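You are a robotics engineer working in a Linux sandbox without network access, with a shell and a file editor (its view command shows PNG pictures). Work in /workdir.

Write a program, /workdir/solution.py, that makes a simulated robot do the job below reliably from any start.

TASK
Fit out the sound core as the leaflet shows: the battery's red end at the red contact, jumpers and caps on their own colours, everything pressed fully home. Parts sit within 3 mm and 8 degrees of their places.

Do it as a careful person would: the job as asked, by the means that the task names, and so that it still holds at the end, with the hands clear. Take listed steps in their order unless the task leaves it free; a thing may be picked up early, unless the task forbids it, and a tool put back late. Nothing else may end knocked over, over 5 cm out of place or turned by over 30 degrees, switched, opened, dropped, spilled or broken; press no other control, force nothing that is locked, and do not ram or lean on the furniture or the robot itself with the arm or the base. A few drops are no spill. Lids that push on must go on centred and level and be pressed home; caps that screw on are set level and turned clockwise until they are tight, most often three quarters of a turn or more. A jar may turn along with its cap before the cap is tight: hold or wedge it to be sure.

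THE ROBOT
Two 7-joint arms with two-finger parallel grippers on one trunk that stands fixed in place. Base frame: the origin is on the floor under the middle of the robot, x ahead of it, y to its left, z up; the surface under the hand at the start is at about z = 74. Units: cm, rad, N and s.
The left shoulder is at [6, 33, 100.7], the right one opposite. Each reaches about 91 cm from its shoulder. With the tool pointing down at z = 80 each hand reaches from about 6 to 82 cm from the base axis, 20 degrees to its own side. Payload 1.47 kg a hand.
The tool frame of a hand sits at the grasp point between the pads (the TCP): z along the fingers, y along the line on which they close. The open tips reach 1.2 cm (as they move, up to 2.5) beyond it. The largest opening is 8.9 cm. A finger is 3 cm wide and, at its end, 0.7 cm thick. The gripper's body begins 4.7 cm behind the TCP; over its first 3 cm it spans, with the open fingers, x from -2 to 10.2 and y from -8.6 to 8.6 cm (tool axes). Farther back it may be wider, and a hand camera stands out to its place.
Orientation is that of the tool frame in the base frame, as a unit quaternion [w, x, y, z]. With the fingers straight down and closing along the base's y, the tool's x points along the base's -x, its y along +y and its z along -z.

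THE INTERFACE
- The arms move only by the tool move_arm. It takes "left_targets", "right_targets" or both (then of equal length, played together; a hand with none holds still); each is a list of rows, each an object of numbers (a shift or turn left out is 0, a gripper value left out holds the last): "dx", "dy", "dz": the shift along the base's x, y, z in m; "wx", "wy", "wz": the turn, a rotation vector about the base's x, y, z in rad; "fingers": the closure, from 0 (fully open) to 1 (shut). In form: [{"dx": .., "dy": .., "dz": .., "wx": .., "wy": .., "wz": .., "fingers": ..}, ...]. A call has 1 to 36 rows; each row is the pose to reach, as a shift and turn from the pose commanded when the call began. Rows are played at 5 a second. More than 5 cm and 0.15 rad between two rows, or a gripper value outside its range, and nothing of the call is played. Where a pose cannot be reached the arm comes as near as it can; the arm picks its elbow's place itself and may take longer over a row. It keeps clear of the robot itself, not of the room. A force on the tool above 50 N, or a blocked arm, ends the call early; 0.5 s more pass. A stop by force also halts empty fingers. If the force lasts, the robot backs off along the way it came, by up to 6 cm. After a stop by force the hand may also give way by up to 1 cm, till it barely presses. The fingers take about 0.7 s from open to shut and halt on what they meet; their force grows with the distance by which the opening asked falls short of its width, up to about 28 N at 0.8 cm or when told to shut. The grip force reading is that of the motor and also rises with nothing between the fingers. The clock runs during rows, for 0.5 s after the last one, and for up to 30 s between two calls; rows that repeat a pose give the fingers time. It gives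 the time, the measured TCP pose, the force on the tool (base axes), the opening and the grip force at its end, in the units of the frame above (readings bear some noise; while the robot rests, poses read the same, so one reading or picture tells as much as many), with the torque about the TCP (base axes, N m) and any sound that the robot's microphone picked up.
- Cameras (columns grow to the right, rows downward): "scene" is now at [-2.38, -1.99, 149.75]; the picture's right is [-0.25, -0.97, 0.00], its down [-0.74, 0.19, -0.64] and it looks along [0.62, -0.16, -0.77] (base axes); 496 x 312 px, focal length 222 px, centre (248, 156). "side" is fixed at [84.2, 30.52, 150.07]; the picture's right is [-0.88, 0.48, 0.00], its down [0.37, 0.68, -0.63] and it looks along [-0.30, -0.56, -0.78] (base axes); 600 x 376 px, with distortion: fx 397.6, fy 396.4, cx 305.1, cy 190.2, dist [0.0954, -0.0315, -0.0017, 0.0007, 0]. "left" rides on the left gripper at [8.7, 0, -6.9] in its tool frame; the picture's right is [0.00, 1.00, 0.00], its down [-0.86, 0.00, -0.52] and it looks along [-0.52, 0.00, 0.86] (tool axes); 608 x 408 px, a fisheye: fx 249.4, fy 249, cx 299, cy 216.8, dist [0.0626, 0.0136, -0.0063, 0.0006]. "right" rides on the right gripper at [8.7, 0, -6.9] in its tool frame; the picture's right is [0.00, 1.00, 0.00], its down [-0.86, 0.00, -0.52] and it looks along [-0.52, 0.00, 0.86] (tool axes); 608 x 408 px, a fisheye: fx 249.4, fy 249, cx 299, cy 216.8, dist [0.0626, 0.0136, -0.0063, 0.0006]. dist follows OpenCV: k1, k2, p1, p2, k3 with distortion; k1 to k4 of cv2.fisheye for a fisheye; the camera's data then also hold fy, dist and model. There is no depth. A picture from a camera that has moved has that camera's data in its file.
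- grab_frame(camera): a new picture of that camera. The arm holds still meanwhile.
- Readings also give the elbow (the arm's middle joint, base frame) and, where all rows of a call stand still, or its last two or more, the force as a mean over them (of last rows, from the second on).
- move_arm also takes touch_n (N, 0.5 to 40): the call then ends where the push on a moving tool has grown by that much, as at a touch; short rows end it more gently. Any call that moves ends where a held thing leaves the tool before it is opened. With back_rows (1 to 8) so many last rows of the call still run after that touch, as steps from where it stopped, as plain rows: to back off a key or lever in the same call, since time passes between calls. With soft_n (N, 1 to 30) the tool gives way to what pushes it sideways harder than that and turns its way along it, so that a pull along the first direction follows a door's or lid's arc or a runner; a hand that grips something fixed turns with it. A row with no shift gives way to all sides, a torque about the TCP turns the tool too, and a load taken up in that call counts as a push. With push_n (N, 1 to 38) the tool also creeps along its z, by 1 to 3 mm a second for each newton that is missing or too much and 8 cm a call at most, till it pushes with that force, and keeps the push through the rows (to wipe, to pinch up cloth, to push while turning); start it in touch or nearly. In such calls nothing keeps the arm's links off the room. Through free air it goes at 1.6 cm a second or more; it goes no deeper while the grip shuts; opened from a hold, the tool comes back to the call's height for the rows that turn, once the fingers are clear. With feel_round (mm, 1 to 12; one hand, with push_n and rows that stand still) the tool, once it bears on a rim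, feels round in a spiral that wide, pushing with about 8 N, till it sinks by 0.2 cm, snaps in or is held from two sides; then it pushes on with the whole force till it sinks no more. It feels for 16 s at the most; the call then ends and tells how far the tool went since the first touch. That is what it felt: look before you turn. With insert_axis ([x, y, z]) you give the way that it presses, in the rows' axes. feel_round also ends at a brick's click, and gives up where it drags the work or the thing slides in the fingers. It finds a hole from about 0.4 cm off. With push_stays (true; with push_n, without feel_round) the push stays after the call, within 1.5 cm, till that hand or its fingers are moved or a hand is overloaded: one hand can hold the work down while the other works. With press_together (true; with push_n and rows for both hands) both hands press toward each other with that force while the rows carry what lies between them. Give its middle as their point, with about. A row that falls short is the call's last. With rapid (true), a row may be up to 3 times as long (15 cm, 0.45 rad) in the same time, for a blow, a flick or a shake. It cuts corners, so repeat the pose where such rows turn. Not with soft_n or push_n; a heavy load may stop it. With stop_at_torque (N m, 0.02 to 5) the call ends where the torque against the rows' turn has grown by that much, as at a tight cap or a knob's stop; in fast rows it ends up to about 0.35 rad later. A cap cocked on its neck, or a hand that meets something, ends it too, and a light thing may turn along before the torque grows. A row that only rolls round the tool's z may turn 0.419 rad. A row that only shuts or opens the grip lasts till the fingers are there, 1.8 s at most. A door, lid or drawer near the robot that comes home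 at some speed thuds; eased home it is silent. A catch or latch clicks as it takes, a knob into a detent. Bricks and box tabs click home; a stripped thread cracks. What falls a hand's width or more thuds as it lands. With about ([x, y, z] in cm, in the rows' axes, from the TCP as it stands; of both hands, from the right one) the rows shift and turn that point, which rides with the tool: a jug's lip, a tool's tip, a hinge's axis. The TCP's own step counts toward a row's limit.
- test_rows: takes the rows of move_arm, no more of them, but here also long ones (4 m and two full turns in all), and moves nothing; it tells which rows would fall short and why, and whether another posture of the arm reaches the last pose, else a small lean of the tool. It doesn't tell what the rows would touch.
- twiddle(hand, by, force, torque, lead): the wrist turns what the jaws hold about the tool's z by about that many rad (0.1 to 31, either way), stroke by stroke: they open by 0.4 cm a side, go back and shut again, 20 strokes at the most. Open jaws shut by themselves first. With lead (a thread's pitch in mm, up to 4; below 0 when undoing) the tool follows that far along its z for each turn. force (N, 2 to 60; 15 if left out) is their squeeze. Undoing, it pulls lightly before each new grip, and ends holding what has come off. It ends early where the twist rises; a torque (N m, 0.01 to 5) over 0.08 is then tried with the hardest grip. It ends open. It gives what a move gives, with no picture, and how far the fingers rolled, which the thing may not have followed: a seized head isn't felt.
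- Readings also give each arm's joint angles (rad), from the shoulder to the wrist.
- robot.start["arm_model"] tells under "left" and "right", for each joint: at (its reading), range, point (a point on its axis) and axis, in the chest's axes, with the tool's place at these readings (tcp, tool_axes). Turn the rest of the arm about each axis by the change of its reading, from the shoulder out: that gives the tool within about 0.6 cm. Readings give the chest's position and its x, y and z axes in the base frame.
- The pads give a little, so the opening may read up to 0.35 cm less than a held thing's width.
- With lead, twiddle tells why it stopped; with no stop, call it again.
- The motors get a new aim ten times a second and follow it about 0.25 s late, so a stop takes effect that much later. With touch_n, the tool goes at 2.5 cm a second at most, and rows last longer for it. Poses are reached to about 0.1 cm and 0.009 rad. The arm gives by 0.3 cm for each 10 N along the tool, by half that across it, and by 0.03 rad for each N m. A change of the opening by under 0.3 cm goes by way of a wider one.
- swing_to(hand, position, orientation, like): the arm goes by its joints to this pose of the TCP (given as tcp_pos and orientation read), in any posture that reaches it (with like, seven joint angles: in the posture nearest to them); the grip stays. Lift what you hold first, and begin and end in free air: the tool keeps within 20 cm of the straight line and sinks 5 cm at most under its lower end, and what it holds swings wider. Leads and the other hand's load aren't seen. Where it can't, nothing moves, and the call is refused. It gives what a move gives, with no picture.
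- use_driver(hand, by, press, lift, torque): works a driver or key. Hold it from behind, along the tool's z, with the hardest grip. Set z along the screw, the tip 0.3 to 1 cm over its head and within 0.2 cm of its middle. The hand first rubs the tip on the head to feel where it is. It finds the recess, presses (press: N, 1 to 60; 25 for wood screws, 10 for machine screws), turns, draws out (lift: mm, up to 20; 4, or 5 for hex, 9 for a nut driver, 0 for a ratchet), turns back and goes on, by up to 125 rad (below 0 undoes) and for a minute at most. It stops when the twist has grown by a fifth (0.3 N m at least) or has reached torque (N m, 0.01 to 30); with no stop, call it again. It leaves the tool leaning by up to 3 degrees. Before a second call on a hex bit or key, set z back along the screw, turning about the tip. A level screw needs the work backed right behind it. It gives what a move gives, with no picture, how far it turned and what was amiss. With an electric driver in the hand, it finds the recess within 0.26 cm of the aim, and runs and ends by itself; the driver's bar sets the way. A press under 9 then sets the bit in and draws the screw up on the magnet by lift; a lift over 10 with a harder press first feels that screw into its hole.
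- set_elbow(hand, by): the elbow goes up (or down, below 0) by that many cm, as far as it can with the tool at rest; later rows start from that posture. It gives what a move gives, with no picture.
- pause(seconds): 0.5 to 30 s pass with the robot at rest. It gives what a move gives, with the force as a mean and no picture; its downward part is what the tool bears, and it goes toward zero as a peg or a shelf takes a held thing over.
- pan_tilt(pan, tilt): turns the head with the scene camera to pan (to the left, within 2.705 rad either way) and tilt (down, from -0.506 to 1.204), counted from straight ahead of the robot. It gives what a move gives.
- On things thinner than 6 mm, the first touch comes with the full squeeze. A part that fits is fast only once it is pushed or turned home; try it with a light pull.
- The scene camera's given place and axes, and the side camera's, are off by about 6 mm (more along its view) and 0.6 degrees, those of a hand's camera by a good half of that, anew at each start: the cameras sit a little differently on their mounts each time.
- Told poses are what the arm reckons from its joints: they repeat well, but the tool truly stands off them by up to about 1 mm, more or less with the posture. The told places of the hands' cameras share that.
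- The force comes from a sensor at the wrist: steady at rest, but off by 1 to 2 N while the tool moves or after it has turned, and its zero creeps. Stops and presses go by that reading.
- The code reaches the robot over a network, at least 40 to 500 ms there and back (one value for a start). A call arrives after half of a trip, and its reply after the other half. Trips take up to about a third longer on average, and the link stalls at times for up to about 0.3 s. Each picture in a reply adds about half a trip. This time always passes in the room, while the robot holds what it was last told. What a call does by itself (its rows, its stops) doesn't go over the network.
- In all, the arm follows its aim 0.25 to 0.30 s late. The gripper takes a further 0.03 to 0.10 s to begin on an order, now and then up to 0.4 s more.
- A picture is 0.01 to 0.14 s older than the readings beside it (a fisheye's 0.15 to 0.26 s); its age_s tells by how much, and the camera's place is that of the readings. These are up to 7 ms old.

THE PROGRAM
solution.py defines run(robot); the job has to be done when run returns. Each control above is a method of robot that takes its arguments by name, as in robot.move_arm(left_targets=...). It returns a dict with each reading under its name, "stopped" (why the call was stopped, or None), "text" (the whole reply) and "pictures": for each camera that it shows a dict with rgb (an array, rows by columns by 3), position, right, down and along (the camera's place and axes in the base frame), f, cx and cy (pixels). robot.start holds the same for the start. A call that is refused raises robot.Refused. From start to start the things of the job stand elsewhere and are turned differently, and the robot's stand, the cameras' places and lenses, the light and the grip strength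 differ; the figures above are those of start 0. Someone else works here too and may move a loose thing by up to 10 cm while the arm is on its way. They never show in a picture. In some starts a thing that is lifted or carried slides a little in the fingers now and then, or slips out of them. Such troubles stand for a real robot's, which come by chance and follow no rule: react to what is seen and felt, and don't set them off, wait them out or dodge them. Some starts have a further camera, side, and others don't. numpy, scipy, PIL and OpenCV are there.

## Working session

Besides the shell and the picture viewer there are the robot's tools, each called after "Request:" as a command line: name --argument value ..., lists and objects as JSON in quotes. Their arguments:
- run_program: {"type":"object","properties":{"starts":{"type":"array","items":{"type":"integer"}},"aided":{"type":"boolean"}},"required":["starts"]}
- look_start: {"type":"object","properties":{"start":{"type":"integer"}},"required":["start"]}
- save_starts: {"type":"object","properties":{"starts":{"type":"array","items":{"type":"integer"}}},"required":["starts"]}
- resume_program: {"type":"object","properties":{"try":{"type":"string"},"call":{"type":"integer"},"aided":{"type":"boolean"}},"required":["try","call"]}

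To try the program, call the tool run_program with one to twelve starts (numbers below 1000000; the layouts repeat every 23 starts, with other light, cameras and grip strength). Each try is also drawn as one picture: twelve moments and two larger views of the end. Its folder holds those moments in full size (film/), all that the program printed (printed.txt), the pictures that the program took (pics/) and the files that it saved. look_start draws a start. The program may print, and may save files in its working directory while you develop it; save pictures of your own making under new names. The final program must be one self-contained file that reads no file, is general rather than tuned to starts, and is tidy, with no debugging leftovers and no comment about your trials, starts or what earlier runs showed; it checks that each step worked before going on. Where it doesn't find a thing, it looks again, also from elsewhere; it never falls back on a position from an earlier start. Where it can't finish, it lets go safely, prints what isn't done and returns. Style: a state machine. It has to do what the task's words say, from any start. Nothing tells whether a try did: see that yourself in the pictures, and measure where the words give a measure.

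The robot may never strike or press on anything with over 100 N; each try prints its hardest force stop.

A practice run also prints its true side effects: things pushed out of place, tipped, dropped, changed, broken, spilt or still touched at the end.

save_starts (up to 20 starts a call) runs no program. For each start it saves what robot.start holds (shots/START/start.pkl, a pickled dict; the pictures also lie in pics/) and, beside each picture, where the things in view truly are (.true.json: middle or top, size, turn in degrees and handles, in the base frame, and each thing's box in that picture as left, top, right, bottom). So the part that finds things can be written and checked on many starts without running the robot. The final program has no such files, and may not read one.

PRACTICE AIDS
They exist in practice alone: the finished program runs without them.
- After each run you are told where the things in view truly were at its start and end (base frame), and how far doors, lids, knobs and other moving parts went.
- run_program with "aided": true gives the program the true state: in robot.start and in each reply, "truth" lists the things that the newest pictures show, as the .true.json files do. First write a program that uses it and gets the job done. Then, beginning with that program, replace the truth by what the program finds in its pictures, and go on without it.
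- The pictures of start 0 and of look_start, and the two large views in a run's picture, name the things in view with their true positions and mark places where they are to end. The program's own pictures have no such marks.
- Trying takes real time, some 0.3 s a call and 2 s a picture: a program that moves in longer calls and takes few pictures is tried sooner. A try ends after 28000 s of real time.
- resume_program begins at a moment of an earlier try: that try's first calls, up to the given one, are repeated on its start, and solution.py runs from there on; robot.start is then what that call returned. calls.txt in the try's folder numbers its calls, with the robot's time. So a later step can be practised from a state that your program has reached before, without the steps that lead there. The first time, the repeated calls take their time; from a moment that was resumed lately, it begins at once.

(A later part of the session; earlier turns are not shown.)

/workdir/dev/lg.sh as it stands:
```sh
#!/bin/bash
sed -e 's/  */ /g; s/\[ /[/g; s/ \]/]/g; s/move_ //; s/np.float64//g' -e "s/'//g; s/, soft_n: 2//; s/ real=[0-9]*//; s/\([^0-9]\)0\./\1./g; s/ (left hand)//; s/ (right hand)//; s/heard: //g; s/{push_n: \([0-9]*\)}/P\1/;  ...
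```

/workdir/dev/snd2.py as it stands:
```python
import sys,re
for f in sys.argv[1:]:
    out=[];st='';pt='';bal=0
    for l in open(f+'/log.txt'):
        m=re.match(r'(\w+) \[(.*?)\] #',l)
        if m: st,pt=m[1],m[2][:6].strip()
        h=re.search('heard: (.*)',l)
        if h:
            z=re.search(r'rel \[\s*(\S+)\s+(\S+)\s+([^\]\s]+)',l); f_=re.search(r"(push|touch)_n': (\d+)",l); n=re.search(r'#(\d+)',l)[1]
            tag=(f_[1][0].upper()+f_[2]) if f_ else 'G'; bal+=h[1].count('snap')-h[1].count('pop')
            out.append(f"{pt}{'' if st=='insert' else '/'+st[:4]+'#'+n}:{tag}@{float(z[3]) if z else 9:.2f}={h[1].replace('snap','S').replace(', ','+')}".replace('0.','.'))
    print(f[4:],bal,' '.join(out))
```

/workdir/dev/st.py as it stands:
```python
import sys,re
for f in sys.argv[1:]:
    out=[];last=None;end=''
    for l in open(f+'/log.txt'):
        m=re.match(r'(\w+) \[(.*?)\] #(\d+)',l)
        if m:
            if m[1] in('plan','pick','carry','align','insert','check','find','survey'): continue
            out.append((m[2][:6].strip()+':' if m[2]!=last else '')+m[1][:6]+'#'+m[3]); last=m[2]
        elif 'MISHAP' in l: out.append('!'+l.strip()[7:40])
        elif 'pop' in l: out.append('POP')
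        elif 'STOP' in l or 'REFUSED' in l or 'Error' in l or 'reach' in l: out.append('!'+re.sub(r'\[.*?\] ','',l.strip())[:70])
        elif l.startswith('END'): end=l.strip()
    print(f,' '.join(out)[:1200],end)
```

Request:
run_program --starts '[6,9,14,16,17,19,20,21]' --aided true

```text
start 6: the program ran to its end; ended at 948 s after 435 calls; force stops 0; side effects: none; picture: runs/021_start6/film.png
truly, at the start (base frame, cm): speaker middle [52.3, 2.0, 76.4], turned 76.0 degrees; lens block middle [49.6, -27.5, 76.4], turned -92.0 degrees; copper light module middle [71.3, -53.7, 75.2], turned 98.0 degrees; purple crystal middle [56.2, -14.2, 76.4], turned 6.0 degrees; crystal cage middle [75.9, -41.4, 75.4], turned 90.0 degrees; green battery middle [53.6, 14.5, 76.0], turned 178.0 degrees; battery clip middle [52.6, -10.6, 76.2], turned -107.0 degrees; battery clip middle [64.4, 15.5, 76.2], turned -54.0 degrees; sound card middle [46.5, 4.5, 74.9], turned 84.0 degrees; red jumper middle [67.2, 5.1, 76.1], turned 135.0 degrees; white jumper middle [74.2, -1.3, 75.0], turned -13.0 degrees; cutoff pin middle [53.9, -38.4, 76.1], turned -60.0 degrees; switch block middle [74.9, -45.0, 75.1], turned -60.0 degrees; orange button cap middle [49.8, -40.6, 75.7], turned 40.0 degrees; blue button cap middle [62.9, -47.1, 75.7], turned -157.0 degrees; core spine middle [60.8, -15.2, 76.2], turned -90.0 degrees
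truly, at the end (base frame, cm): speaker middle [60.7, -1.4, 77.0], turned 90.0 degrees; lens block middle [60.8, -29.3, 77.0], turned -90.0 degrees; copper light module middle [60.9, -27.1, 76.9], turned -90.0 degrees; purple crystal middle [60.8, -23.8, 77.0], turned 90.0 degrees; crystal cage middle [60.8, -23.8, 77.7], turned 123.0 degrees; green battery middle [60.8, -6.0, 76.6], turned -90.0 degrees; battery clip middle [60.8, -4.1, 76.8], turned -90.0 degrees; battery clip middle [60.8, -7.9, 76.8], turned -90.0 degrees; sound card middle [60.8, -12.6, 76.7], turned -90.0 degrees; red jumper middle [60.8, -11.2, 78.0], turned 91.0 degrees; white jumper middle [60.8, -14.0, 78.0], turned -89.0 degrees; cutoff pin middle [60.8, -16.4, 77.1], turned 120.0 degrees; switch block middle [60.8, -19.8, 76.9], turned -90.0 degrees; orange button cap middle [60.8, -18.7, 77.9], turned 144.0 degrees; blue button cap middle [60.8, -20.9, 77.9], turned -53.0 degrees
Mishap: the right hand did not get to its goal (stopped in row 10 (right hand): the held thing left the tool; the commanded pose is now the measured one).
Mishap: the fingers did not get hold of the cage.

start 9: the program ran to its end; ended at 868 s after 384 calls; force stops 0; side effects: none; picture: runs/021_start9/film.png
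truly, at the start (base frame, cm): speaker middle [44.4, 24.6, 75.3], turned 51.0 degrees; lens block middle [46.1, -38.1, 75.3], turned 82.0 degrees; copper light module middle [75.3, -9.2, 75.2], turned 108.0 degrees; purple crystal middle [54.9, 4.8, 76.4], turned 155.0 degrees; crystal cage middle [49.5, -6.4, 77.0], turned 167.0 degrees; green battery middle [64.0, 24.3, 76.0], turned -12.0 degrees; battery clip middle [76.1, 27.5, 75.1], turned 42.0 degrees; battery clip middle [51.2, 11.5, 76.2], turned 100.0 degrees; sound card middle [59.1, 31.1, 75.2], turned -5.0 degrees; red jumper middle [67.5, 9.0, 76.1], turned -109.0 degrees; white jumper middle [66.6, -1.5, 76.1], turned 84.0 degrees; cutoff pin middle [65.6, 13.4, 76.1], turned -176.0 degrees; switch block middle [49.1, 2.6, 76.2], turned -37.0 degrees; orange button cap middle [55.9, -30.7, 75.7], turned 87.0 degrees; blue button cap middle [76.3, -35.7, 74.6], turned -2.0 degrees; core spine middle [60.8, -5.2, 76.2], turned -90.0 degrees
truly, at the end (base frame, cm): speaker middle [60.8, 8.6, 77.0], turned 90.0 degrees; lens block middle [60.9, -19.3, 77.0], turned 90.0 degrees; copper light module middle [60.9, -17.0, 76.9], turned 90.0 degrees; purple crystal middle [60.9, -13.7, 77.0], turned -148.0 degrees; crystal cage middle [60.9, -13.8, 77.7], turned -149.0 degrees; green battery middle [60.9, 4.0, 76.6], turned -89.0 degrees; battery clip middle [60.9, 2.1, 76.8], turned -90.0 degrees; battery clip middle [60.9, 5.9, 76.8], turned 91.0 degrees; sound card middle [60.9, -2.6, 76.7], turned -90.0 degrees; red jumper middle [60.9, -1.2, 78.0], turned -90.0 degrees; white jumper middle [60.9, -4.0, 78.0], turned 90.0 degrees; cutoff pin middle [60.9, -6.4, 77.1], turned 51.0 degrees; switch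 block middle [60.9, -9.8, 76.9], turned -90.0 degrees; orange button cap middle [60.9, -8.7, 77.9], turned 176.0 degrees; blue button cap middle [60.9, -10.9, 77.9], turned 86.0 degrees
Mishap: the left hand did not get to its goal (stopped in row 2 (left hand): the held thing left the tool; the commanded pose is now the measured one).
Mishap: the left hand did not get to its goal (stopped in row 14 (left hand): the held thing left the tool; the commanded pose is now the measured one).

start 14: the program ran to its end; ended at 1441 s after 600 calls; force stops 0; side effects: none; picture: runs/021_start14/film.png
truly, at the start (base frame, cm): speaker middle [50.7, 19.9, 76.4], turned -109.0 degrees; lens block middle [54.8, -21.8, 76.4], turned 53.0 degrees; copper light module middle [74.9, -18.6, 75.2], turned -113.0 degrees; purple crystal middle [71.1, -43.9, 76.4], turned 0.0 degrees; crystal cage middle [75.6, -35.7, 75.9], turned 28.0 degrees; green battery middle [69.8, 27.6, 74.9], turned -54.0 degrees; battery clip middle [75.0, 19.1, 75.3], turned -54.0 degrees; battery clip middle [77.5, 16.4, 75.1], turned 33.0 degrees; sound card middle [47.2, 5.9, 75.5], turned 103.0 degrees; red jumper middle [75.7, 8.8, 75.0], turned 114.0 degrees; white jumper middle [76.2, 2.9, 74.8], turned -85.0 degrees; cutoff pin middle [52.7, -32.9, 76.1], turned -177.0 degrees; switch block middle [55.3, -0.6, 76.2], turned -57.0 degrees; orange button cap middle [49.8, -26.8, 75.7], turned 33.0 degrees; blue button cap middle [65.1, -37.9, 75.7], turned 67.0 degrees; folded green t-shirt middle [45.9, 85.5, 77.1], turned -89.0 degrees
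truly, at the end (base frame, cm): speaker middle [60.7, 3.6, 77.0], turned -89.0 degrees; lens block middle [61.0, -24.4, 77.0], turned 90.0 degrees; copper light module middle [61.0, -22.1, 76.9], turned 90.0 degrees; purple crystal middle [60.9, -18.8, 77.0], turned 89.0 degrees; crystal cage middle [60.9, -18.8, 77.7], turned 105.0 degrees; green battery middle [60.8, -1.0, 76.6], turned -89.0 degrees; battery clip middle [60.7, 0.9, 76.8], turned -90.0 degrees; battery clip middle [60.8, -2.9, 76.8], turned -90.0 degrees; sound card middle [60.8, -7.6, 76.7], turned -89.0 degrees; red jumper middle [60.8, -6.2, 78.0], turned 90.0 degrees; white jumper middle [60.8, -9.0, 78.0], turned 90.0 degrees; cutoff pin middle [60.9, -11.4, 77.1], turned -163.0 degrees; switch block middle [60.9, -14.8, 76.9], turned -90.0 degrees; orange button cap middle [60.9, -13.7, 77.9], turned -96.0 degrees; blue button cap middle [60.9, -15.9, 77.9], turned 156.0 degrees
Mishap: the right hand did not get to its goal (stopped in row 12 (right hand): the held thing left the tool; the commanded pose is now the measured one).
Mishap: the right hand did not get to its goal (stopped in row 7 (right hand): the held thing left the tool; the commanded pose is now the measured one).

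start 16: the program ran to its end; ended at 898 s after 387 calls; force stops 0; side effects: none; picture: runs/021_start16/film.png
truly, at the start (base frame, cm): speaker middle [45.7, 29.2, 75.3], turned 85.0 degrees; lens block middle [75.0, -34.1, 74.5], turned 114.0 degrees; copper light module middle [56.4, -38.2, 75.2], turned -57.0 degrees; purple crystal middle [63.2, -32.3, 76.4], turned -67.0 degrees; crystal cage middle [46.3, -36.2, 75.4], turned -53.0 degrees; green battery middle [47.6, 18.8, 74.9], turned 89.0 degrees; battery clip middle [44.5, 12.7, 75.1], turned -136.0 degrees; battery clip middle [53.5, -2.0, 76.2], turned 171.0 degrees; sound card middle [47.5, -14.3, 75.4], turned -89.0 degrees; red jumper middle [71.2, 23.9, 76.1], turned -47.0 degrees; white jumper middle [67.8, 9.3, 76.1], turned -10.0 degrees; cutoff pin middle [56.9, -30.7, 76.1], turned -131.0 degrees; switch block middle [65.9, -10.2, 76.2], turned 88.0 degrees; orange button cap middle [55.2, -19.1, 75.7], turned 28.0 degrees; blue button cap middle [47.8, -23.7, 74.6], turned 150.0 degrees; core spine middle [60.8, -0.2, 76.2], turned -90.0 degrees
truly, at the end (base frame, cm): speaker middle [60.8, 13.7, 77.0], turned 90.0 degrees; lens block middle [60.9, -14.3, 77.0], turned 88.0 degrees; copper light module middle [60.9, -12.0, 76.9], turned 90.0 degrees; purple crystal middle [60.9, -8.7, 77.0], turned 29.0 degrees; crystal cage middle [60.9, -8.8, 77.7], turned 105.0 degrees; green battery middle [60.9, 9.0, 76.6], turned -90.0 degrees; battery clip middle [60.9, 7.1, 76.8], turned -90.0 degrees; battery clip middle [60.8, 10.9, 76.8], turned 90.0 degrees; sound card middle [60.9, 2.4, 76.7], turned -90.0 degrees; red jumper middle [60.9, 3.8, 78.0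], turned -90.0 degrees; white jumper middle [60.9, 1.0, 78.0], turned -90.0 degrees; cutoff pin middle [60.9, -1.4, 77.0], turned 49.0 degrees; switch block middle [60.9, -4.8, 76.9], turned -90.0 degrees; orange button cap middle [60.9, -3.7, 77.9], turned 106.0 degrees; blue button cap middle [60.9, -5.9, 77.9], turned -150.0 degrees
Mishap: the fingers did not get hold of the sound card.

start 17: the program ran to its end; ended at 953 s after 392 calls; force stops 0; side effects: none; picture: runs/021_start17/film.png
truly, at the start (base frame, cm): speaker middle [49.2, -2.1, 76.4], turned 124.0 degrees; lens block middle [56.9, -40.2, 76.4], turned -178.0 degrees; copper light module middle [63.9, -51.7, 75.2], turned -93.0 degrees; purple crystal middle [70.0, -47.7, 76.4], turned -177.0 degrees; crystal cage middle [76.2, -20.0, 75.4], turned -90.0 degrees; green battery middle [62.8, 14.5, 76.0], turned 110.0 degrees; battery clip middle [47.2, 4.3, 74.5], turned -164.0 degrees; battery clip middle [69.8, 4.8, 76.2], turned 110.0 degrees; sound card middle [43.6, -26.9, 74.9], turned -137.0 degrees; red jumper middle [67.4, 11.5, 76.1], turned -90.0 degrees; white jumper middle [68.7, -5.7, 76.1], turned -13.0 degrees; cutoff pin middle [58.5, 7.2, 76.1], turned 56.0 degrees; switch block middle [44.0, -7.2, 75.1], turned -148.0 degrees; orange button cap middle [52.3, -33.9, 75.7], turned 31.0 degrees; blue button cap middle [43.3, -43.2, 74.6], turned 135.0 degrees; core spine middle [60.8, -15.2, 76.2], turned -90.0 degrees
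truly, at the end (base frame, cm): speaker middle [60.7, -1.4, 77.0], turned 91.0 degrees; lens block middle [61.0, -29.4, 77.0], turned -89.0 degrees; copper light module middle [61.0, -27.1, 76.9], turned 90.0 degrees; purple crystal middle [61.0, -23.8, 77.0], turned -91.0 degrees; crystal cage middle [60.9, -23.8, 77.7], turned 74.0 degrees; green battery middle [60.8, -6.0, 76.6], turned -90.0 degrees; battery clip middle [60.8, -7.9, 76.8], turned 90.0 degrees; battery clip middle [60.7, -4.1, 76.8], turned 90.0 degrees; sound card middle [60.8, -12.6, 76.7], turned -89.0 degrees; red jumper middle [60.8, -11.2, 78.0], turned -89.0 degrees; white jumper middle [60.8, -14.0, 78.0], turned 90.0 degrees; cutoff pin middle [60.9, -16.4, 77.1], turned -122.0 degrees; switch block middle [60.9, -19.8, 76.9], turned -90.0 degrees; orange button cap middle [60.9, -18.7, 77.9], turned 122.0 degrees; blue button cap middle [60.9, -20.9, 77.9], turned -122.0 degrees

start 19: the program ran to its end; ended at 979 s after 521 calls; force stops 0; side effects: none; picture: runs/021_start19/film.png
truly, at the start (base frame, cm): speaker middle [63.5, 18.7, 75.3], turned -128.0 degrees; lens block middle [75.4, -24.8, 75.3], turned 95.0 degrees; copper light module middle [56.0, -59.4, 75.2], turned 171.0 degrees; purple crystal middle [44.6, -13.7, 75.3], turned 41.0 degrees; crystal cage middle [64.6, -57.1, 75.9], turned 20.0 degrees; green battery middle [69.7, -5.2, 76.0], turned -45.0 degrees; battery clip middle [45.2, 3.3, 75.1], turned 117.0 degrees; battery clip middle [53.3, 11.9, 76.2], turned -32.0 degrees; sound card middle [74.3, 12.9, 75.7], turned 41.0 degrees; red jumper middle [76.0, 5.8, 74.8], turned -117.0 degrees; white jumper middle [74.9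, -8.9, 75.0], turned -75.0 degrees; cutoff pin middle [45.6, -12.4, 75.0], turned -146.0 degrees; switch block middle [48.2, -24.3, 76.1], turned 31.0 degrees; orange button cap middle [56.3, -36.6, 75.7], turned -76.0 degrees; blue button cap middle [38.9, -33.9, 74.6], turned -107.0 degrees; core spine middle [60.8, -20.2, 76.2], turned -90.0 degrees
truly, at the end (base frame, cm): speaker middle [60.8, -6.5, 77.0], turned 90.0 degrees; lens block middle [75.4, -24.8, 75.3], turned 95.0 degrees; copper light module middle [56.0, -59.4, 75.2], turned 171.0 degrees; purple crystal middle [44.6, -13.7, 75.3], turned 41.0 degrees; crystal cage middle [64.6, -57.1, 75.9], turned 20.0 degrees; green battery middle [60.8, -11.1, 76.6], turned -90.0 degrees; battery clip middle [60.8, -13.0, 76.8], turned 90.0 degrees; battery clip middle [60.8, -9.2, 76.8], turned 90.0 degrees; sound card middle [60.9, -17.7, 76.7], turned -90.0 degrees; red jumper middle [60.8, -16.3, 78.2], turned -90.0 degrees; white jumper middle [74.9, -8.9, 75.0], turned -75.0 degrees; cutoff pin middle [45.6, -12.4, 75.0], turned -146.0 degrees; switch block middle [60.9, -24.9, 76.9], turned -90.0 degrees; orange button cap middle [56.3, -36.6, 75.7], turned -76.0 degrees; blue button cap middle [38.9, -33.9, 74.6], turned -107.0 degrees
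Mishap: the fingers did not get hold of the sound card.
Mishap: the right hand did not get to its goal (stopped in row 3 (right hand): the held thing left the tool; the commanded pose is now the measured one).
Not done: the red jumper is not fitted.
Not done: the white jumper is not fitted.
Not done: the cutoff pin is not fitted.
Not done: the orange cap is not fitted.
Not done: the blue cap is not fitted.
Not done: the crystal is not fitted.
Not done: the light module is not fitted.
Not done: the lens is not fitted.
Not done: the cage is not fitted.

start 20: the program ran to its end; ended at 793 s after 329 calls; force stops 0; side effects: none; picture: runs/021_start20/film.png
truly, at the start (base frame, cm): speaker middle [65.1, 18.9, 76.4], turned -153.0 degrees; lens block middle [52.2, -6.5, 76.4], turned -122.0 degrees; copper light module middle [44.8, -8.4, 75.2], turned 76.0 degrees; purple crystal middle [49.2, 3.0, 76.4], turned -165.0 degrees; crystal cage middle [55.9, -37.1, 75.4], turned 180.0 degrees; green battery middle [51.8, 15.4, 76.0], turned -16.0 degrees; battery clip middle [50.7, 21.8, 76.2], turned 61.0 degrees; battery clip middle [66.3, 13.5, 76.2], turned -179.0 degrees; sound card middle [53.9, 0.7, 76.0], turned -134.0 degrees; red jumper middle [75.3, 21.0, 75.0], turned 118.0 degrees; white jumper middle [69.3, 10.8, 76.1], turned -119.0 degrees; cutoff pin middle [75.1, 6.5, 75.0], turned -173.0 degrees; switch block middle [68.6, -17.4, 76.2], turned -27.0 degrees; orange button cap middle [47.8, -29.6, 74.6], turned -138.0 degrees; blue button cap middle [62.5, -33.4, 75.7], turned -173.0 degrees; core spine middle [60.8, -0.2, 76.2], turned -90.0 degrees
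truly, at the end (base frame, cm): speaker middle [60.9, 13.6, 77.0], turned 90.0 degrees; lens block middle [60.9, -14.4, 77.0], turned -90.0 degrees; copper light module middle [60.9, -12.2, 76.9], turned 90.0 degrees; purple crystal middle [60.9, -8.9, 77.0], turned -91.0 degrees; crystal cage middle [60.9, -8.9, 77.7], turned -105.0 degrees; green battery middle [60.9, 8.9, 76.6], turned -90.0 degrees; battery clip middle [60.9, 7.0, 76.8], turned -90.0 degrees; battery clip middle [60.9, 10.8, 76.8], turned 90.0 degrees; sound card middle [60.9, 2.3, 76.7], turned -90.0 degrees; red jumper middle [60.9, 3.7, 78.0], turned 90.0 degrees; white jumper middle [60.9, 0.9, 78.0], turned 90.0 degrees; cutoff pin middle [60.9, -1.5, 77.0], turned 143.0 degrees; switch block middle [60.9, -4.9, 76.9], turned -90.0 degrees; orange button cap middle [60.9, -3.8, 77.9], turned -48.0 degrees; blue button cap middle [60.9, -6.0, 77.9], turned -83.0 degrees

start 21: the program ran to its end; ended at 638 s after 333 calls; force stops 0; side effects: none; picture: runs/021_start21/film.png
truly, at the start (base frame, cm): speaker middle [58.0, 27.0, 76.4], turned -5.0 degrees; lens block middle [54.0, -24.8, 76.4], turned 52.0 degrees; copper light module middle [75.9, -40.4, 75.2], turned 99.0 degrees; purple crystal middle [49.8, -13.3, 75.3], turned -79.0 degrees; crystal cage middle [72.7, -5.7, 77.0], turned -69.0 degrees; green battery middle [50.0, 21.0, 74.9], turned -98.0 degrees; battery clip middle [73.2, 8.0, 76.2], turned -57.0 degrees; battery clip middle [55.9, 9.7, 76.2], turned -28.0 degrees; sound card middle [48.8, 2.4, 74.9], turned 117.0 degrees; red jumper middle [79.3, 18.9, 75.0], turned 111.0 degrees; white jumper middle [77.1, 0.8, 76.1], turned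 -13.0 degrees; cutoff pin middle [54.3, -32.2, 76.1], turned 84.0 degrees; switch block middle [68.4, -35.8, 76.2], turned 69.0 degrees; orange button cap middle [66.6, -30.6, 75.7], turned -80.0 degrees; blue button cap middle [51.7, -42.1, 74.6], turned -175.0 degrees; core spine middle [65.8, -5.2, 76.2], turned -90.0 degrees
truly, at the end (base frame, cm): speaker middle [65.8, 8.6, 77.0], turned -90.0 degrees; lens block middle [65.9, -19.3, 77.0], turned 90.0 degrees; copper light module middle [65.9, -17.0, 76.9], turned -90.0 degrees; purple crystal middle [65.9, -13.8, 77.0], turned -29.0 degrees; crystal cage middle [65.9, -13.8, 77.7], turned 166.0 degrees; green battery middle [65.9, 4.0, 76.6], turned -90.0 degrees; battery clip middle [65.9, 5.9, 76.8], turned -90.0 degrees; battery clip middle [65.9, 2.1, 76.8], turned -91.0 degrees; sound card middle [65.9, -2.6, 76.7], turned -90.0 degrees; red jumper middle [65.9, -1.2, 78.0], turned 90.0 degrees; white jumper middle [65.9, -4.0, 78.0], turned -91.0 degrees; cutoff pin middle [65.9, -6.4, 77.1], turned -111.0 degrees; switch block middle [65.9, -9.8, 76.9], turned -90.0 degrees; orange button cap middle [65.9, -8.7, 77.9], turned 12.0 degrees; blue button cap middle [65.9, -10.9, 77.9], turned -113.0 degrees
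Mishap: the fingers did not get hold of the blue cap.
```

```bash
cd /workdir/runs; python ../dev/st.py 021_* | sed 's/review#[0-9]* /r /g; s/ move_ {} F o 0.0  STOP stopped in row/ row/g; s/(\(right\|left\) hand): the held thi[a-z]* !the [a-z]* hand did not get to its */SLIP/g; s/set_do#[0-9]* inspec#[0-9]*/sd/g' | cut -c1-900;  python ../dev/snd2.py 021_* | grep -o -E "^start[0-9]+ [0-9]+|[a-z]+[a-z /#0-9]*:[A-Z0-9@.-]*=[S+]*pop[a-z+]*|[a-z]*/[a-z#0-9]*:[A-Z0-9@.-]*=S" | tr '\n' ' ' | sed 's/start/\nstart/g'
```

```text
021_start14 clip:sd sd sound:sd white:sd !#239 row 12 (right hand): the held t !the right hand did not get to its recove#239 search#241 sd !#307 row 7 (right hand): the held th !the right hand did not get to its orange:recove#307 search#309 sd sd sd sd sd sd sd sd sd sd sd :r r r r finish#598 END 600 real=2250 cpu=301
021_start16 batter:sd !the fingers did not get hold of t sound:recove#135 inspec#136 search#145 POP orange:relatc#255 POP blue c:relatc#281 cage:sd :r r r r finish#385 END 387 real=1459 cpu=113
021_start17 clip:sd sd POP orange:relatc#244 POP blue c:relatc#269 cage:sd !#356 move_ {'push_n': 12, 'feel_round': 3} F o 2.79 rel 1.3d STOP stop tamp#360 :r r r r finish#389 END 392 real=1473 cpu=102
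021_start19 !the fingers did not get hold of t sound:recove#117 inspec#118 search#124 sd !#173 row 3 (right hand): the held th !the right hand did not get to its switch:recove#173 search#184 red ju:sd search#252 search#258 search#309 search#361 search#415 search#467 search#520 finish#520 END 521 real=1631 cpu=188
021_start20 cutoff:inspec#173 cage:sd :r r r r finish#327 END 329 real=1231 cpu=99
021_start21 POP orange:relatc#212 !the fingers did not get hold of t blue c:recove#222 inspec#223 search#230 :r r r r finish#331 END 333 real=1111 cpu=82
021_start6 white:inspec#159 POP orange:relatc#216 POP blue c:relatc#241 cage:inspec#297 !#310 row 10 (right hand): the held t !the right hand did not get to its recove#310 search#312 !the fingers did not get hold of t recove#325 search#325 sd :r r r r finish#433 END 435 real=1610 cpu=133
021_start9 batter:sd !#86 row 2 SLIPrecove#86 search#88 !#138 row 14 (left hand): the held th !the left hand did not get to its  clip:recove#138 search#140 sound:sd cutoff:inspec#243 POP orange:relatc#286 :r r r r finish#382 END 384 real=1356 cpu=117

start14 11 
start16 11 orange:P9@.07=S+pop orange/rela#259:G@-.04=S blue c:P11@-.02=S+pop c/rela#285:G@-.04=S 
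start17 11 orange:P9@.04=S+pop orange/rela#247:G@-.04=S blue c:P11@.00=S+pop c/rela#272:G@-.08=S cage/tamp#364:P7@.11=S 
start19 5 
start20 11 
start21 11 orange:P11@-.05=S+pop orange/rela#215:G@-.03=S 
start6 11 orange:P11@.00=S+pop orange/rela#219:G@-.04=S blue c:P11@.05=S+pop c/rela#245:P4@-.08=S 
start9 11 orange:P11@.09=S+pop orange/rela#289:G@-.05=S 
```

```bash
cd /workdir; wc -l src/*; cat src/80_job.py
```

```text
   78 src/10_base.py
  122 src/20_mesh.py
   90 src/25_models.py
   66 src/27_kinds.py
  139 src/30_view.py
  161 src/40_colour.py
   69 src/42_board.py
   97 src/44_search.py
  180 src/50_arm.py
  154 src/60_plan.py
   14 src/65_steps.py
  161 src/70_bench.py
  354 src/80_job.py
 1685 total


# ---------------------------------------------------------------- the job

class Job(Bench):
    """The state machine: each state is a method that does one thing, checks it and returns the next state."""

    def __init__(self, robot):
        super().__init__(robot)
        self.robot, self.tries = robot, collections.Counter()
        self.part, self.move, self.gripped, self.held, self.home, self.were_open = None, None, None, None, None, 0

    def run(self):
        state = self.find
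        while state:
            try:
                state = state()
            except (Mishap, self.robot.Refused) as mishap:
                print(f'Mishap: {mishap}.')
                state = None if state == self.finish else self.recover if self.again('mishap', 40) else self.finish
        for part in self.parts:
            if not part.fitted:
                print(f'Not done: the {part.name} is not fitted.')
        if self.open_latches() > 0:
            print('Not done: a part has not snapped home.')

    def again(self, what, most, part=None):
        """Counts one more try at something; tells whether that is still within the most that are allowed."""
        tries = (part or self).tries
        tries[what] += 1
        return tries[what] <= most

    # States that find things

    def find(self):
        """Finds the board in the first pictures, or else by turning the head."""
        views = [View(self.robot.start['pictures'][name]) for name in ('scene', *HANDS)]
        for pan in (0, 0.6, -0.6, None):
            board, share = find_board(views, TABLE)
            if share > 0.3:
                self.set_board(board)
                return self.survey
            if pan is not None:
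                self.robot.pan_tilt(pan=pan, tilt=0.85)
                views.append(View(self.robot.grab_frame(camera='scene')['pictures']['scene']))
        return None

    def survey(self):
        """Looks over the whole table, calibrates the hand cameras on the board and the spine, and finds the parts."""
        for arm in self.arms:
            if not arm.swing(PARKED[arm.hand]):
                self.travel(arm, PARKED[arm.hand])
        wide = self.tour(INNER_STOPS, 21)
        for arm, side in zip(self.arms[::-1], (-1, 1)):
            at = apply(self.board, [np.clip(apply(inv(self.board), [60, 10 * side, 0])[0], -8, 8), 0, 1])
            for yaw in (-110, -35, 35, 110):
                self.look(at + 13.5 * Z + 7 * turn(Z, yaw)[:3, 0], at, [arm], [yaw - 15, yaw, yaw + 15])
        board, agreement = calibrate(self.views, self.arms, self.board)
        if agreement < 0.3:
            self.set_board(find_board(wide, TABLE)[0])
            return self.survey if self.again('survey', 2) else self.finish
        self.set_board(board)
        self.locate(wide, self.views[len(wide):])
        return self.choose

    def choose(self):
        """Takes up the first step of the leaflet that is not done."""
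        self.part = part = next((part for part in self.parts if not part.fitted), None)
        self.move, self.were_open = None, max(self.open_latches(), 0)
        if part is None:
            return self.review
        return self.search if part.pose is None else self.plan if part.quality > SURE else self.inspect

    def search(self):
        """Looks for a part whose place is not known: round where it was last seen, then everywhere, then all anew."""
        part = self.part
        if not self.again('search', 6, part):
            return self.finish
        if part.tries['search'] % 3 == 0:
            self.forget()
        if part.tries['search'] % 3 == 1 and part.last_seen is not None:
            self.locate(self.look_round(part.last_seen, 20, (90, 180, 270)))
        else:
            self.locate(self.tour(INNER_STOPS + OUTER_STOPS, 21 - 3 * (part.tries['search'] // 3)))
        return self.choose

    def inspect(self):
        """Looks at the part from close by, to learn just how it lies."""
        part = self.part
        views = self.look_round(part.middle, 13.5, np.array([105, 255]) + 40 * (part.tries['pick'] % 2))
        if views:
            part.quality, T = Search(part.kind, part.middle, 0.9, views, self.board, self.things(part)).lying()
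        if not views or part.quality < FOUND:
            part.ruled_out.append(part.middle)
            part.lose()
            return self.choose
        part.pose = T
        return self.check if self.in_pocket(part) else self.plan

    # States that move a part

    def plan(self):
        """Chooses the arm and the grip, and whether the part must be set down on the way or a neighbour moved first."""
        wanted = self.part
        if not self.again('plan', 14, wanted):
            return self.finish
        others = sorted(self.loose(wanted), key=lambda other: np.linalg.norm(other.middle - wanted.middle))
        for part in [wanted] + [other for other in others if np.linalg.norm(other.middle - wanted.middle) < 9]:
            relief = Relief(self.board, self.things(part))
            spot = relief.free_spot((48, 0))
            for spots in ([spot], [spot, spot + 0.6 * Z]):
                seat = self.seat(part) if part is wanted else None
                self.move = plan_move(part.kind, part.pose, seat, relief, self.arms, spots, part.missed)
                if self.move:
                    self.part = part
                    return self.pick
        self.forget()
        return self.choose

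    def pick(self):
        """Makes sure from above that the part still lies there, and grips it."""
        part, (arm, width, take, _, _) = self.part, self.move
        grip = inv(part.pose) @ take
        back = pose(at=(part.kind.shape.radius + 0.6) * unit(Z - take[2, 1] * take[:3, 1]))
        part.tries['pick'] += 1
        self.travel(arm, back @ take, width + PLAY)
        search = Search(part.kind, part.middle, 0.6, [arm.picture()], self.board, self.things(part))
        _, quality, T = search.refine(part.pose, spread((0.2, 0.2, 0.01), (0.1, 0.1, 1)))
        if quality < part.quality * 0.7 ** (1 + part.tries['doubt']):
            part.tries['doubt'] += 1
            return self.inspect
        part.pose, take = T, T @ grip
        arm.follow([back @ take, take], 0.5, rest=1, touch_n=5)
        off = (arm.pose - take)[:3, 3]
        if np.linalg.norm(off) > 0.25 or not (arm.grip(0) and self.has_part()):
            raise Mishap(f'the fingers did not get hold of the {part.name}')
        self.gripped = self.held = shift(*-off @ take[:3, :3] * [1, 0, 1]) @ inv(grip)
        self.load = apply(self.held, part.kind.shape.corners)
        part.tries['search'], part.tries['doubt'], part.ruled_out = 0, 0, []
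        return self.carry

    def carry(self):
        """Takes the part to just over its seat, or over the spot where it is to be set down."""
        self.travel(self.arm, self.move.put)
        return self.align if self.move.seats else self.set_down

    def put_back(self):
        """Takes the part back to where it lay, to be gripped anew."""
        self.move = self.move._replace(put=self.part.pose @ inv(self.gripped), seats=False)
        return self.carry

    def set_down(self):
        """Lowers the part till it touches, and lets go."""
        put = self.move.put
        self.arm.follow([shift(z=1.5) @ put, shift(z=-0.1) @ put], 0.5, rest=1, touch_n=4)
        self.let_go()
        self.part.quality = 0
        return self.choose

    def align(self):
        """Holds the part just over its seat and learns from a picture how the two truly stand to each other."""
        arm, part = self.arm, self.part
        above = shift(z=part.depth + 0.5) @ self.seated_tool()
        if not arm.follow([shift(z=1.5) @ above, above], 0.5, touch_n=4):
            raise Mishap(f'the {part.name} did not get to its seat')
        view = arm.picture()
        if abs(self.see_hold(view)) > 0.14 and self.again('slide', 3, part):
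            raise Mishap(f'the {part.name} has slid in the fingers')
        self.see_spine(view, self.seat(part)[:3, 3], [(part.kind.shape, view.tool @ self.held)])
        self.home = self.seated_tool()
        return self.insert

    def insert(self):
        """Lowers the part into its seat and presses, a little harder each time, till it snaps or is down."""
        arm, part, heard = self.arm, self.part, len(self.arm.sounds)
        arm.follow([shift(z=part.depth + 0.25) @ self.home], 0.3, rest=0, touch_n=4)
        arm.follow([shift(z=-0.1) @ self.home], 0.1, rest=1, touch_n=3)
        for force in (5, 7, 9, 11, 13, 16) if part.snaps else (7, 12):
            home = 'snap' in arm.sounds[heard:] if part.snaps else force > 7 and self.height() < 0.15
            if self.has_part() and not home:
                arm.push(force)
        if self.has_part() and 'snap' not in arm.sounds[heard:] and self.height() > 0.35:
            arm.push(12, feel_round=3)
        part.snapped = 'snap' in arm.sounds[heard:]
        if not self.has_part():
            raise Mishap(f'the {part.name} has slipped out of the fingers')
        if part.snapped or self.height() < 0.35:
            self.let_go()
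            return self.check
        arm.follow([shift(z=part.depth + 2) @ self.home], 0.3)
        if part.tries['insert'] % 2:
            raise Mishap(f'the {part.name} did not go in')
        part.tries['insert'] += 1
        return self.align

    # States that make sure

    def check(self):
        """Looks whether the part sits in its seat; has it pressed home or taken up again if it does not."""
        part = self.part
        self.travel(self.arm, self.arm.pose)
        views = [self.arm.picture()]
        quality, height = self.see_seated(part, views)
        if not part.snapped and (quality < FOUND or height > 0.15):
            views = self.look_round(self.seat(part)[:3, 3], 14, (120, 240))
            quality, height = self.see_seated(part, views)
        if not part.snapped and quality < 0.2:
            part.lose()
            return self.choose
        if not part.snapped and (part.snaps or height > 0.15):
            if self.again('tamp', 2, part):
                return self.tamp
            if height > 0.25:
                part.tries['tamp'] = 0
                return self.plan
        self.mark_fitted(part, True)
        return self.relatch if self.open_latches() > self.were_open else self.choose

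    def tamp(self):
        """Presses on a part that is in its seat but not home."""
        self.part.snapped = self.press_on(self.part, (7, 11, 14, 18))
        return self.check

    def relatch(self):
        """Presses home again what has popped out: the part under the one just fitted, that one itself, or a neighbour."""
        fitted = self.part
        self.close_latches(lambda part: (part.name != HOSTS.get(fitted.name), np.abs(part.seat - fitted.seat).sum()),
                           (4,), self.were_open)
        return self.choose

    def review(self):
        """With every step done, presses on each part while a latch is open, and looks at those that have none."""
        for forces in ((4,), (4, 8, 12), (4, 7)) if self.again('review', 1) else ():
            self.close_latches(lambda part: (part.snapped, part.name not in HOSTS.values()), forces)
        for part in self.parts:
            if part.name in PLAIN and part.name != 'crystal' and self.again('review', 1, part):
                self.mark_fitted(part, False)
                self.part = part
                self.look_round(self.seat(part)[:3, 3], 14, [180])
                return self.check
        return self.finish

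    def recover(self):
        """After a mishap, has a part that is still held put back, and has one that is not looked for or looked at."""
        part = self.part
        if part is None:
            return self.survey
        if self.move:
            part.missed.append(self.move.take)
        if self.held is not None:
            self.arm.grip(0)
            if self.has_part():
                return self.put_back
            self.let_go()
            if np.linalg.norm((part.pose - self.seat(part))[:2, 3]) < 3:
                return self.check
            part.lose()
        elif self.move and self.move.arm is self.arm and self.arm.opening < self.move.width:
            self.arm.grip(self.move.width + PLAY)
        if len(part.missed) == 2 and self.again('forget', 1, part):
            self.forget()
        part.quality = 0
        return self.choose

    def finish(self):
        """Sets down whatever is still held, and takes the hands clear."""
        if self.held is not None:
            self.arm.follow([shift(z=TABLE - apply(self.arm.pose, self.load)[:, 2].min()) @ self.arm.pose], 0.5, touch_n=4)
            self.let_go()
        self.park()

    # What the states share

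    def has_part(self):
        return -0.5 < self.arm.opening - self.move.width < 0.15

    def height(self):
        """How far the held part still is over its seat."""
        return (self.arm.pose - self.home)[2, 3]

    def in_pocket(self, part):
        seat = part.kind.nearest(part.pose, self.seat(part))
        off = part.middle - apply(seat, part.kind.shape.middle)
        return np.linalg.norm(off[:2]) < 0.25 and off[2] < part.depth and angle_between(seat, part.pose) < 10

    def seated_tool(self):
        """The tool pose that has the held part in its seat."""
        return self.part.kind.nearest(self.arm.pose @ self.held, self.seat(self.part)) @ inv(self.held)

    def let_go(self):
        self.part.pose, self.held, self.load = self.arm.pose @ self.held, None, np.empty((0, 3))
        self.arm.grip(self.move.width + PLAY)

    def see_hold(self, view):
        """Learns from a picture how the part lies between the fingers; gives how far it has slid across the view."""
        kind, T = self.part.kind, view.tool @ self.gripped
        middle, closer = apply(T, kind.shape.middle), view.tool[:3, 1]
        ray = unit(middle - view.eye)
        across = np.cross(closer, ray)
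        axes = np.kron(np.eye(2), np.array([across, closer, ray]).T)
        stiffness = axes @ spread((0.1, 0.1, 0.002), (0.3, 0.1, 0.3)) @ axes.T
        search = Search(kind, middle, 1.2, [view], self.board, self.things(self.part))
        found = []
        for start in np.arange(-6, 7) * 0.15:
            _, quality, S = search.refine(shift(*start * across) @ T, stiffness)
            slide = (apply(S, kind.shape.middle) - middle) @ across
            found.append((quality - (0.1 if kind.faint else 0.04) * (abs(slide) > 0.14), slide, S))
        self.dev, slide, S = max(found, key=lambda item: item[0])
        self.held = inv(view.tool) @ S
        return slide

    def see_seated(self, part, views):
        """How well the pictures show the part in its seat, and how far it stands up out of it."""
        kind = part.kind
        self.see_spine(views[0], self.seat(part)[:3, 3], [(kind.shape, self.seat(part))])
        seat = kind.nearest(part.pose, self.seat(part))
        search = Search(kind, apply(seat, kind.shape.middle), 1.5, views, self.board, self.things(part))
        start = search.best(seat[None], np.arange(0, part.depth + 0.3, 0.07)[:, None] * Z, 1)[0]
        _, part.quality, part.pose = search.refine(start, spread((0.01, 0.01, 0.2), 1))
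        return part.quality, (part.pose - seat)[2, 3]

    def close_latches(self, order, forces, allowed=0):
        """Presses on the fitted parts that snap, in that order, for as long as too many latches are open."""
        for part in sorted((part for part in self.parts if part.fitted and part.snaps), key=order):
            if self.open_latches() > allowed:
                self.press_on(part, forces)

    def press_on(self, part, forces):
        """Presses on a part in its seat with each force in turn; tells whether it snapped.

        The shut finger tips press on its top. A part that carries others is gripped by its sides instead.
        """
        gripped, (_, half_width, top) = part.name in HOSTS.values(), part.kind.shape.high
        opening, tips, yaws = (2 * half_width + PLAY, part.depth + 0.2, [0, 180]) if gripped else (0, top, [90, -90])
        tools = self.seat(part) @ shift(z=tips + tip_height(opening)) @ turn(Z, yaws) @ DOWN
        cost, arm, tool = min(((cost, arm, tool) for arm in self.arms
                               for cost, tool in zip(arm.effort(shift(z=3) @ tools), tools)), key=lambda way: way[0])
        heard = len(arm.sounds)
        if np.isfinite(cost):
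            self.travel(arm, tool, opening)
            self.home = tool
            arm.follow([shift(z=top - tips + 1) @ tool, shift(z=-0.1) @ tool], 0.2, rest=1, touch_n=3)
            if self.height() < 0.7:
                arm.grip(0)
                for force in forces:
                    if 'snap' not in arm.sounds[heard:]:
                        arm.push(force)
                arm.grip(opening)
            self.travel(arm, arm.pose)
        return 'snap' in arm.sounds[heard:]


def run(robot):
    Job(robot).run()
```

```bash
cd /workdir/runs; bash ../dev/lg.sh 021_start19/log.txt | awk '{print substr($0,1,220)}' | grep -n "" | sed -n '1,400p' | grep -E "#(2[0-9][0-9]) " | head -70
```

```text
158: #200 hold q.20 slide .06 [.04 . .04] true [-.01 -.1 .] 3
160:insert [switch block] #200 t=424
161: #201 T4 F [.3 . -.1] o 2.21 rel [.06 -.02 .94] .5d 
162: #202 T3 F [1. -.1 1.] o 2.21 rel [.04 .07 .09] .3d TOUCH snap
163: #203 G F [.3 -.1 .1] o 2.81 rel [.06 .03 .05] .3d 
164:check [switch block] #203 t=430
166: #206 seated q.45 h-.07 true [-.01 .16 .] -90.0 0
167:plan [red jumper] #206 t=432
169:pick [red jumper] #206 t=432
170: #210 T5 F [.2 . .3] o 1.76 
171: #211 G F [-.2 -.1 .5] o 1.2 
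173:carry [red jumper] #211 t=452
174:set_down [red jumper] #213 t=457
175: #214 T4 F [.3 -.2 1.1] o 1.2 
176: #215 G F [.1 .1 -.1] o 1.8 
177:inspect [red jumper] #215 t=462
179:plan [red jumper] #221 t=471
181:pick [red jumper] #221 t=471
182: #224 T5 F [-.3 -.3 .3] o 1.84 
183: #225 G F [-.3 -.3 .3] o 1.2 
185:carry [red jumper] #225 t=480
186:align [red jumper] #227 t=485
187: #228 T4 F [.1 .2 -.1] o 1.2 
188: #229 hold q.52 slide -.02 [-.01 . -.01] true [.02 -.05 -.05] 1
190:insert [red jumper] #229 t=488
191: #230 T4 F [.2 -.3 .] o 1.2 rel [-.02 . .83] .4d 
192: #231 T3 F [-.2 .1 1.1] o 1.2 rel [.06 .04 .64] .5d TOUCH
193: #232 P5 F [-.3 .6 4.9] o 1.2 rel [.08 .04 .59] .9d 
194: #233 P7 F [-1.1 1.2 7.3] o 1.2 rel [.09 .11 .59] .7d 
195: #234 P9 F [-.6 1.5 9.3] o 1.2 rel [.11 .16 .56] 1.0d 
196: #235 P11 F [-.6 1.5 10.9] o 1.2 rel [.1 .16 .52] 1.0d 
197: #236 P13 F [-1.2 2.1 12.3] o 1.2 rel [.08 .15 .46] 1.1d 
198: #237 P16 F [-4.4 1.6 11.3] o 1.2 rel [.01 -.28 -.32] .9d 
199: #238 G F [-.3 -.1 -.1] o 1.8 rel [-.01 -.33 -.29] 1.0d 
200:check [red jumper] #238 t=504
202: #242 seated q.54 h.30 true [.05 -.23 .27] -90.0 31
203: #250 swing {hand: right} F [.2 -.4 -.5] o 8.88 q [1. .59 -.83 1.76 .54 .94 .3] > [.3 .43 -.01 1.78 .08 .84 1.29] 
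205: #252 seated q.01 h.15 true [.1 .13 .27] -90.0 31
206:search [red jumper] #252 t=532
208:search [red jumper] #258 t=541
```

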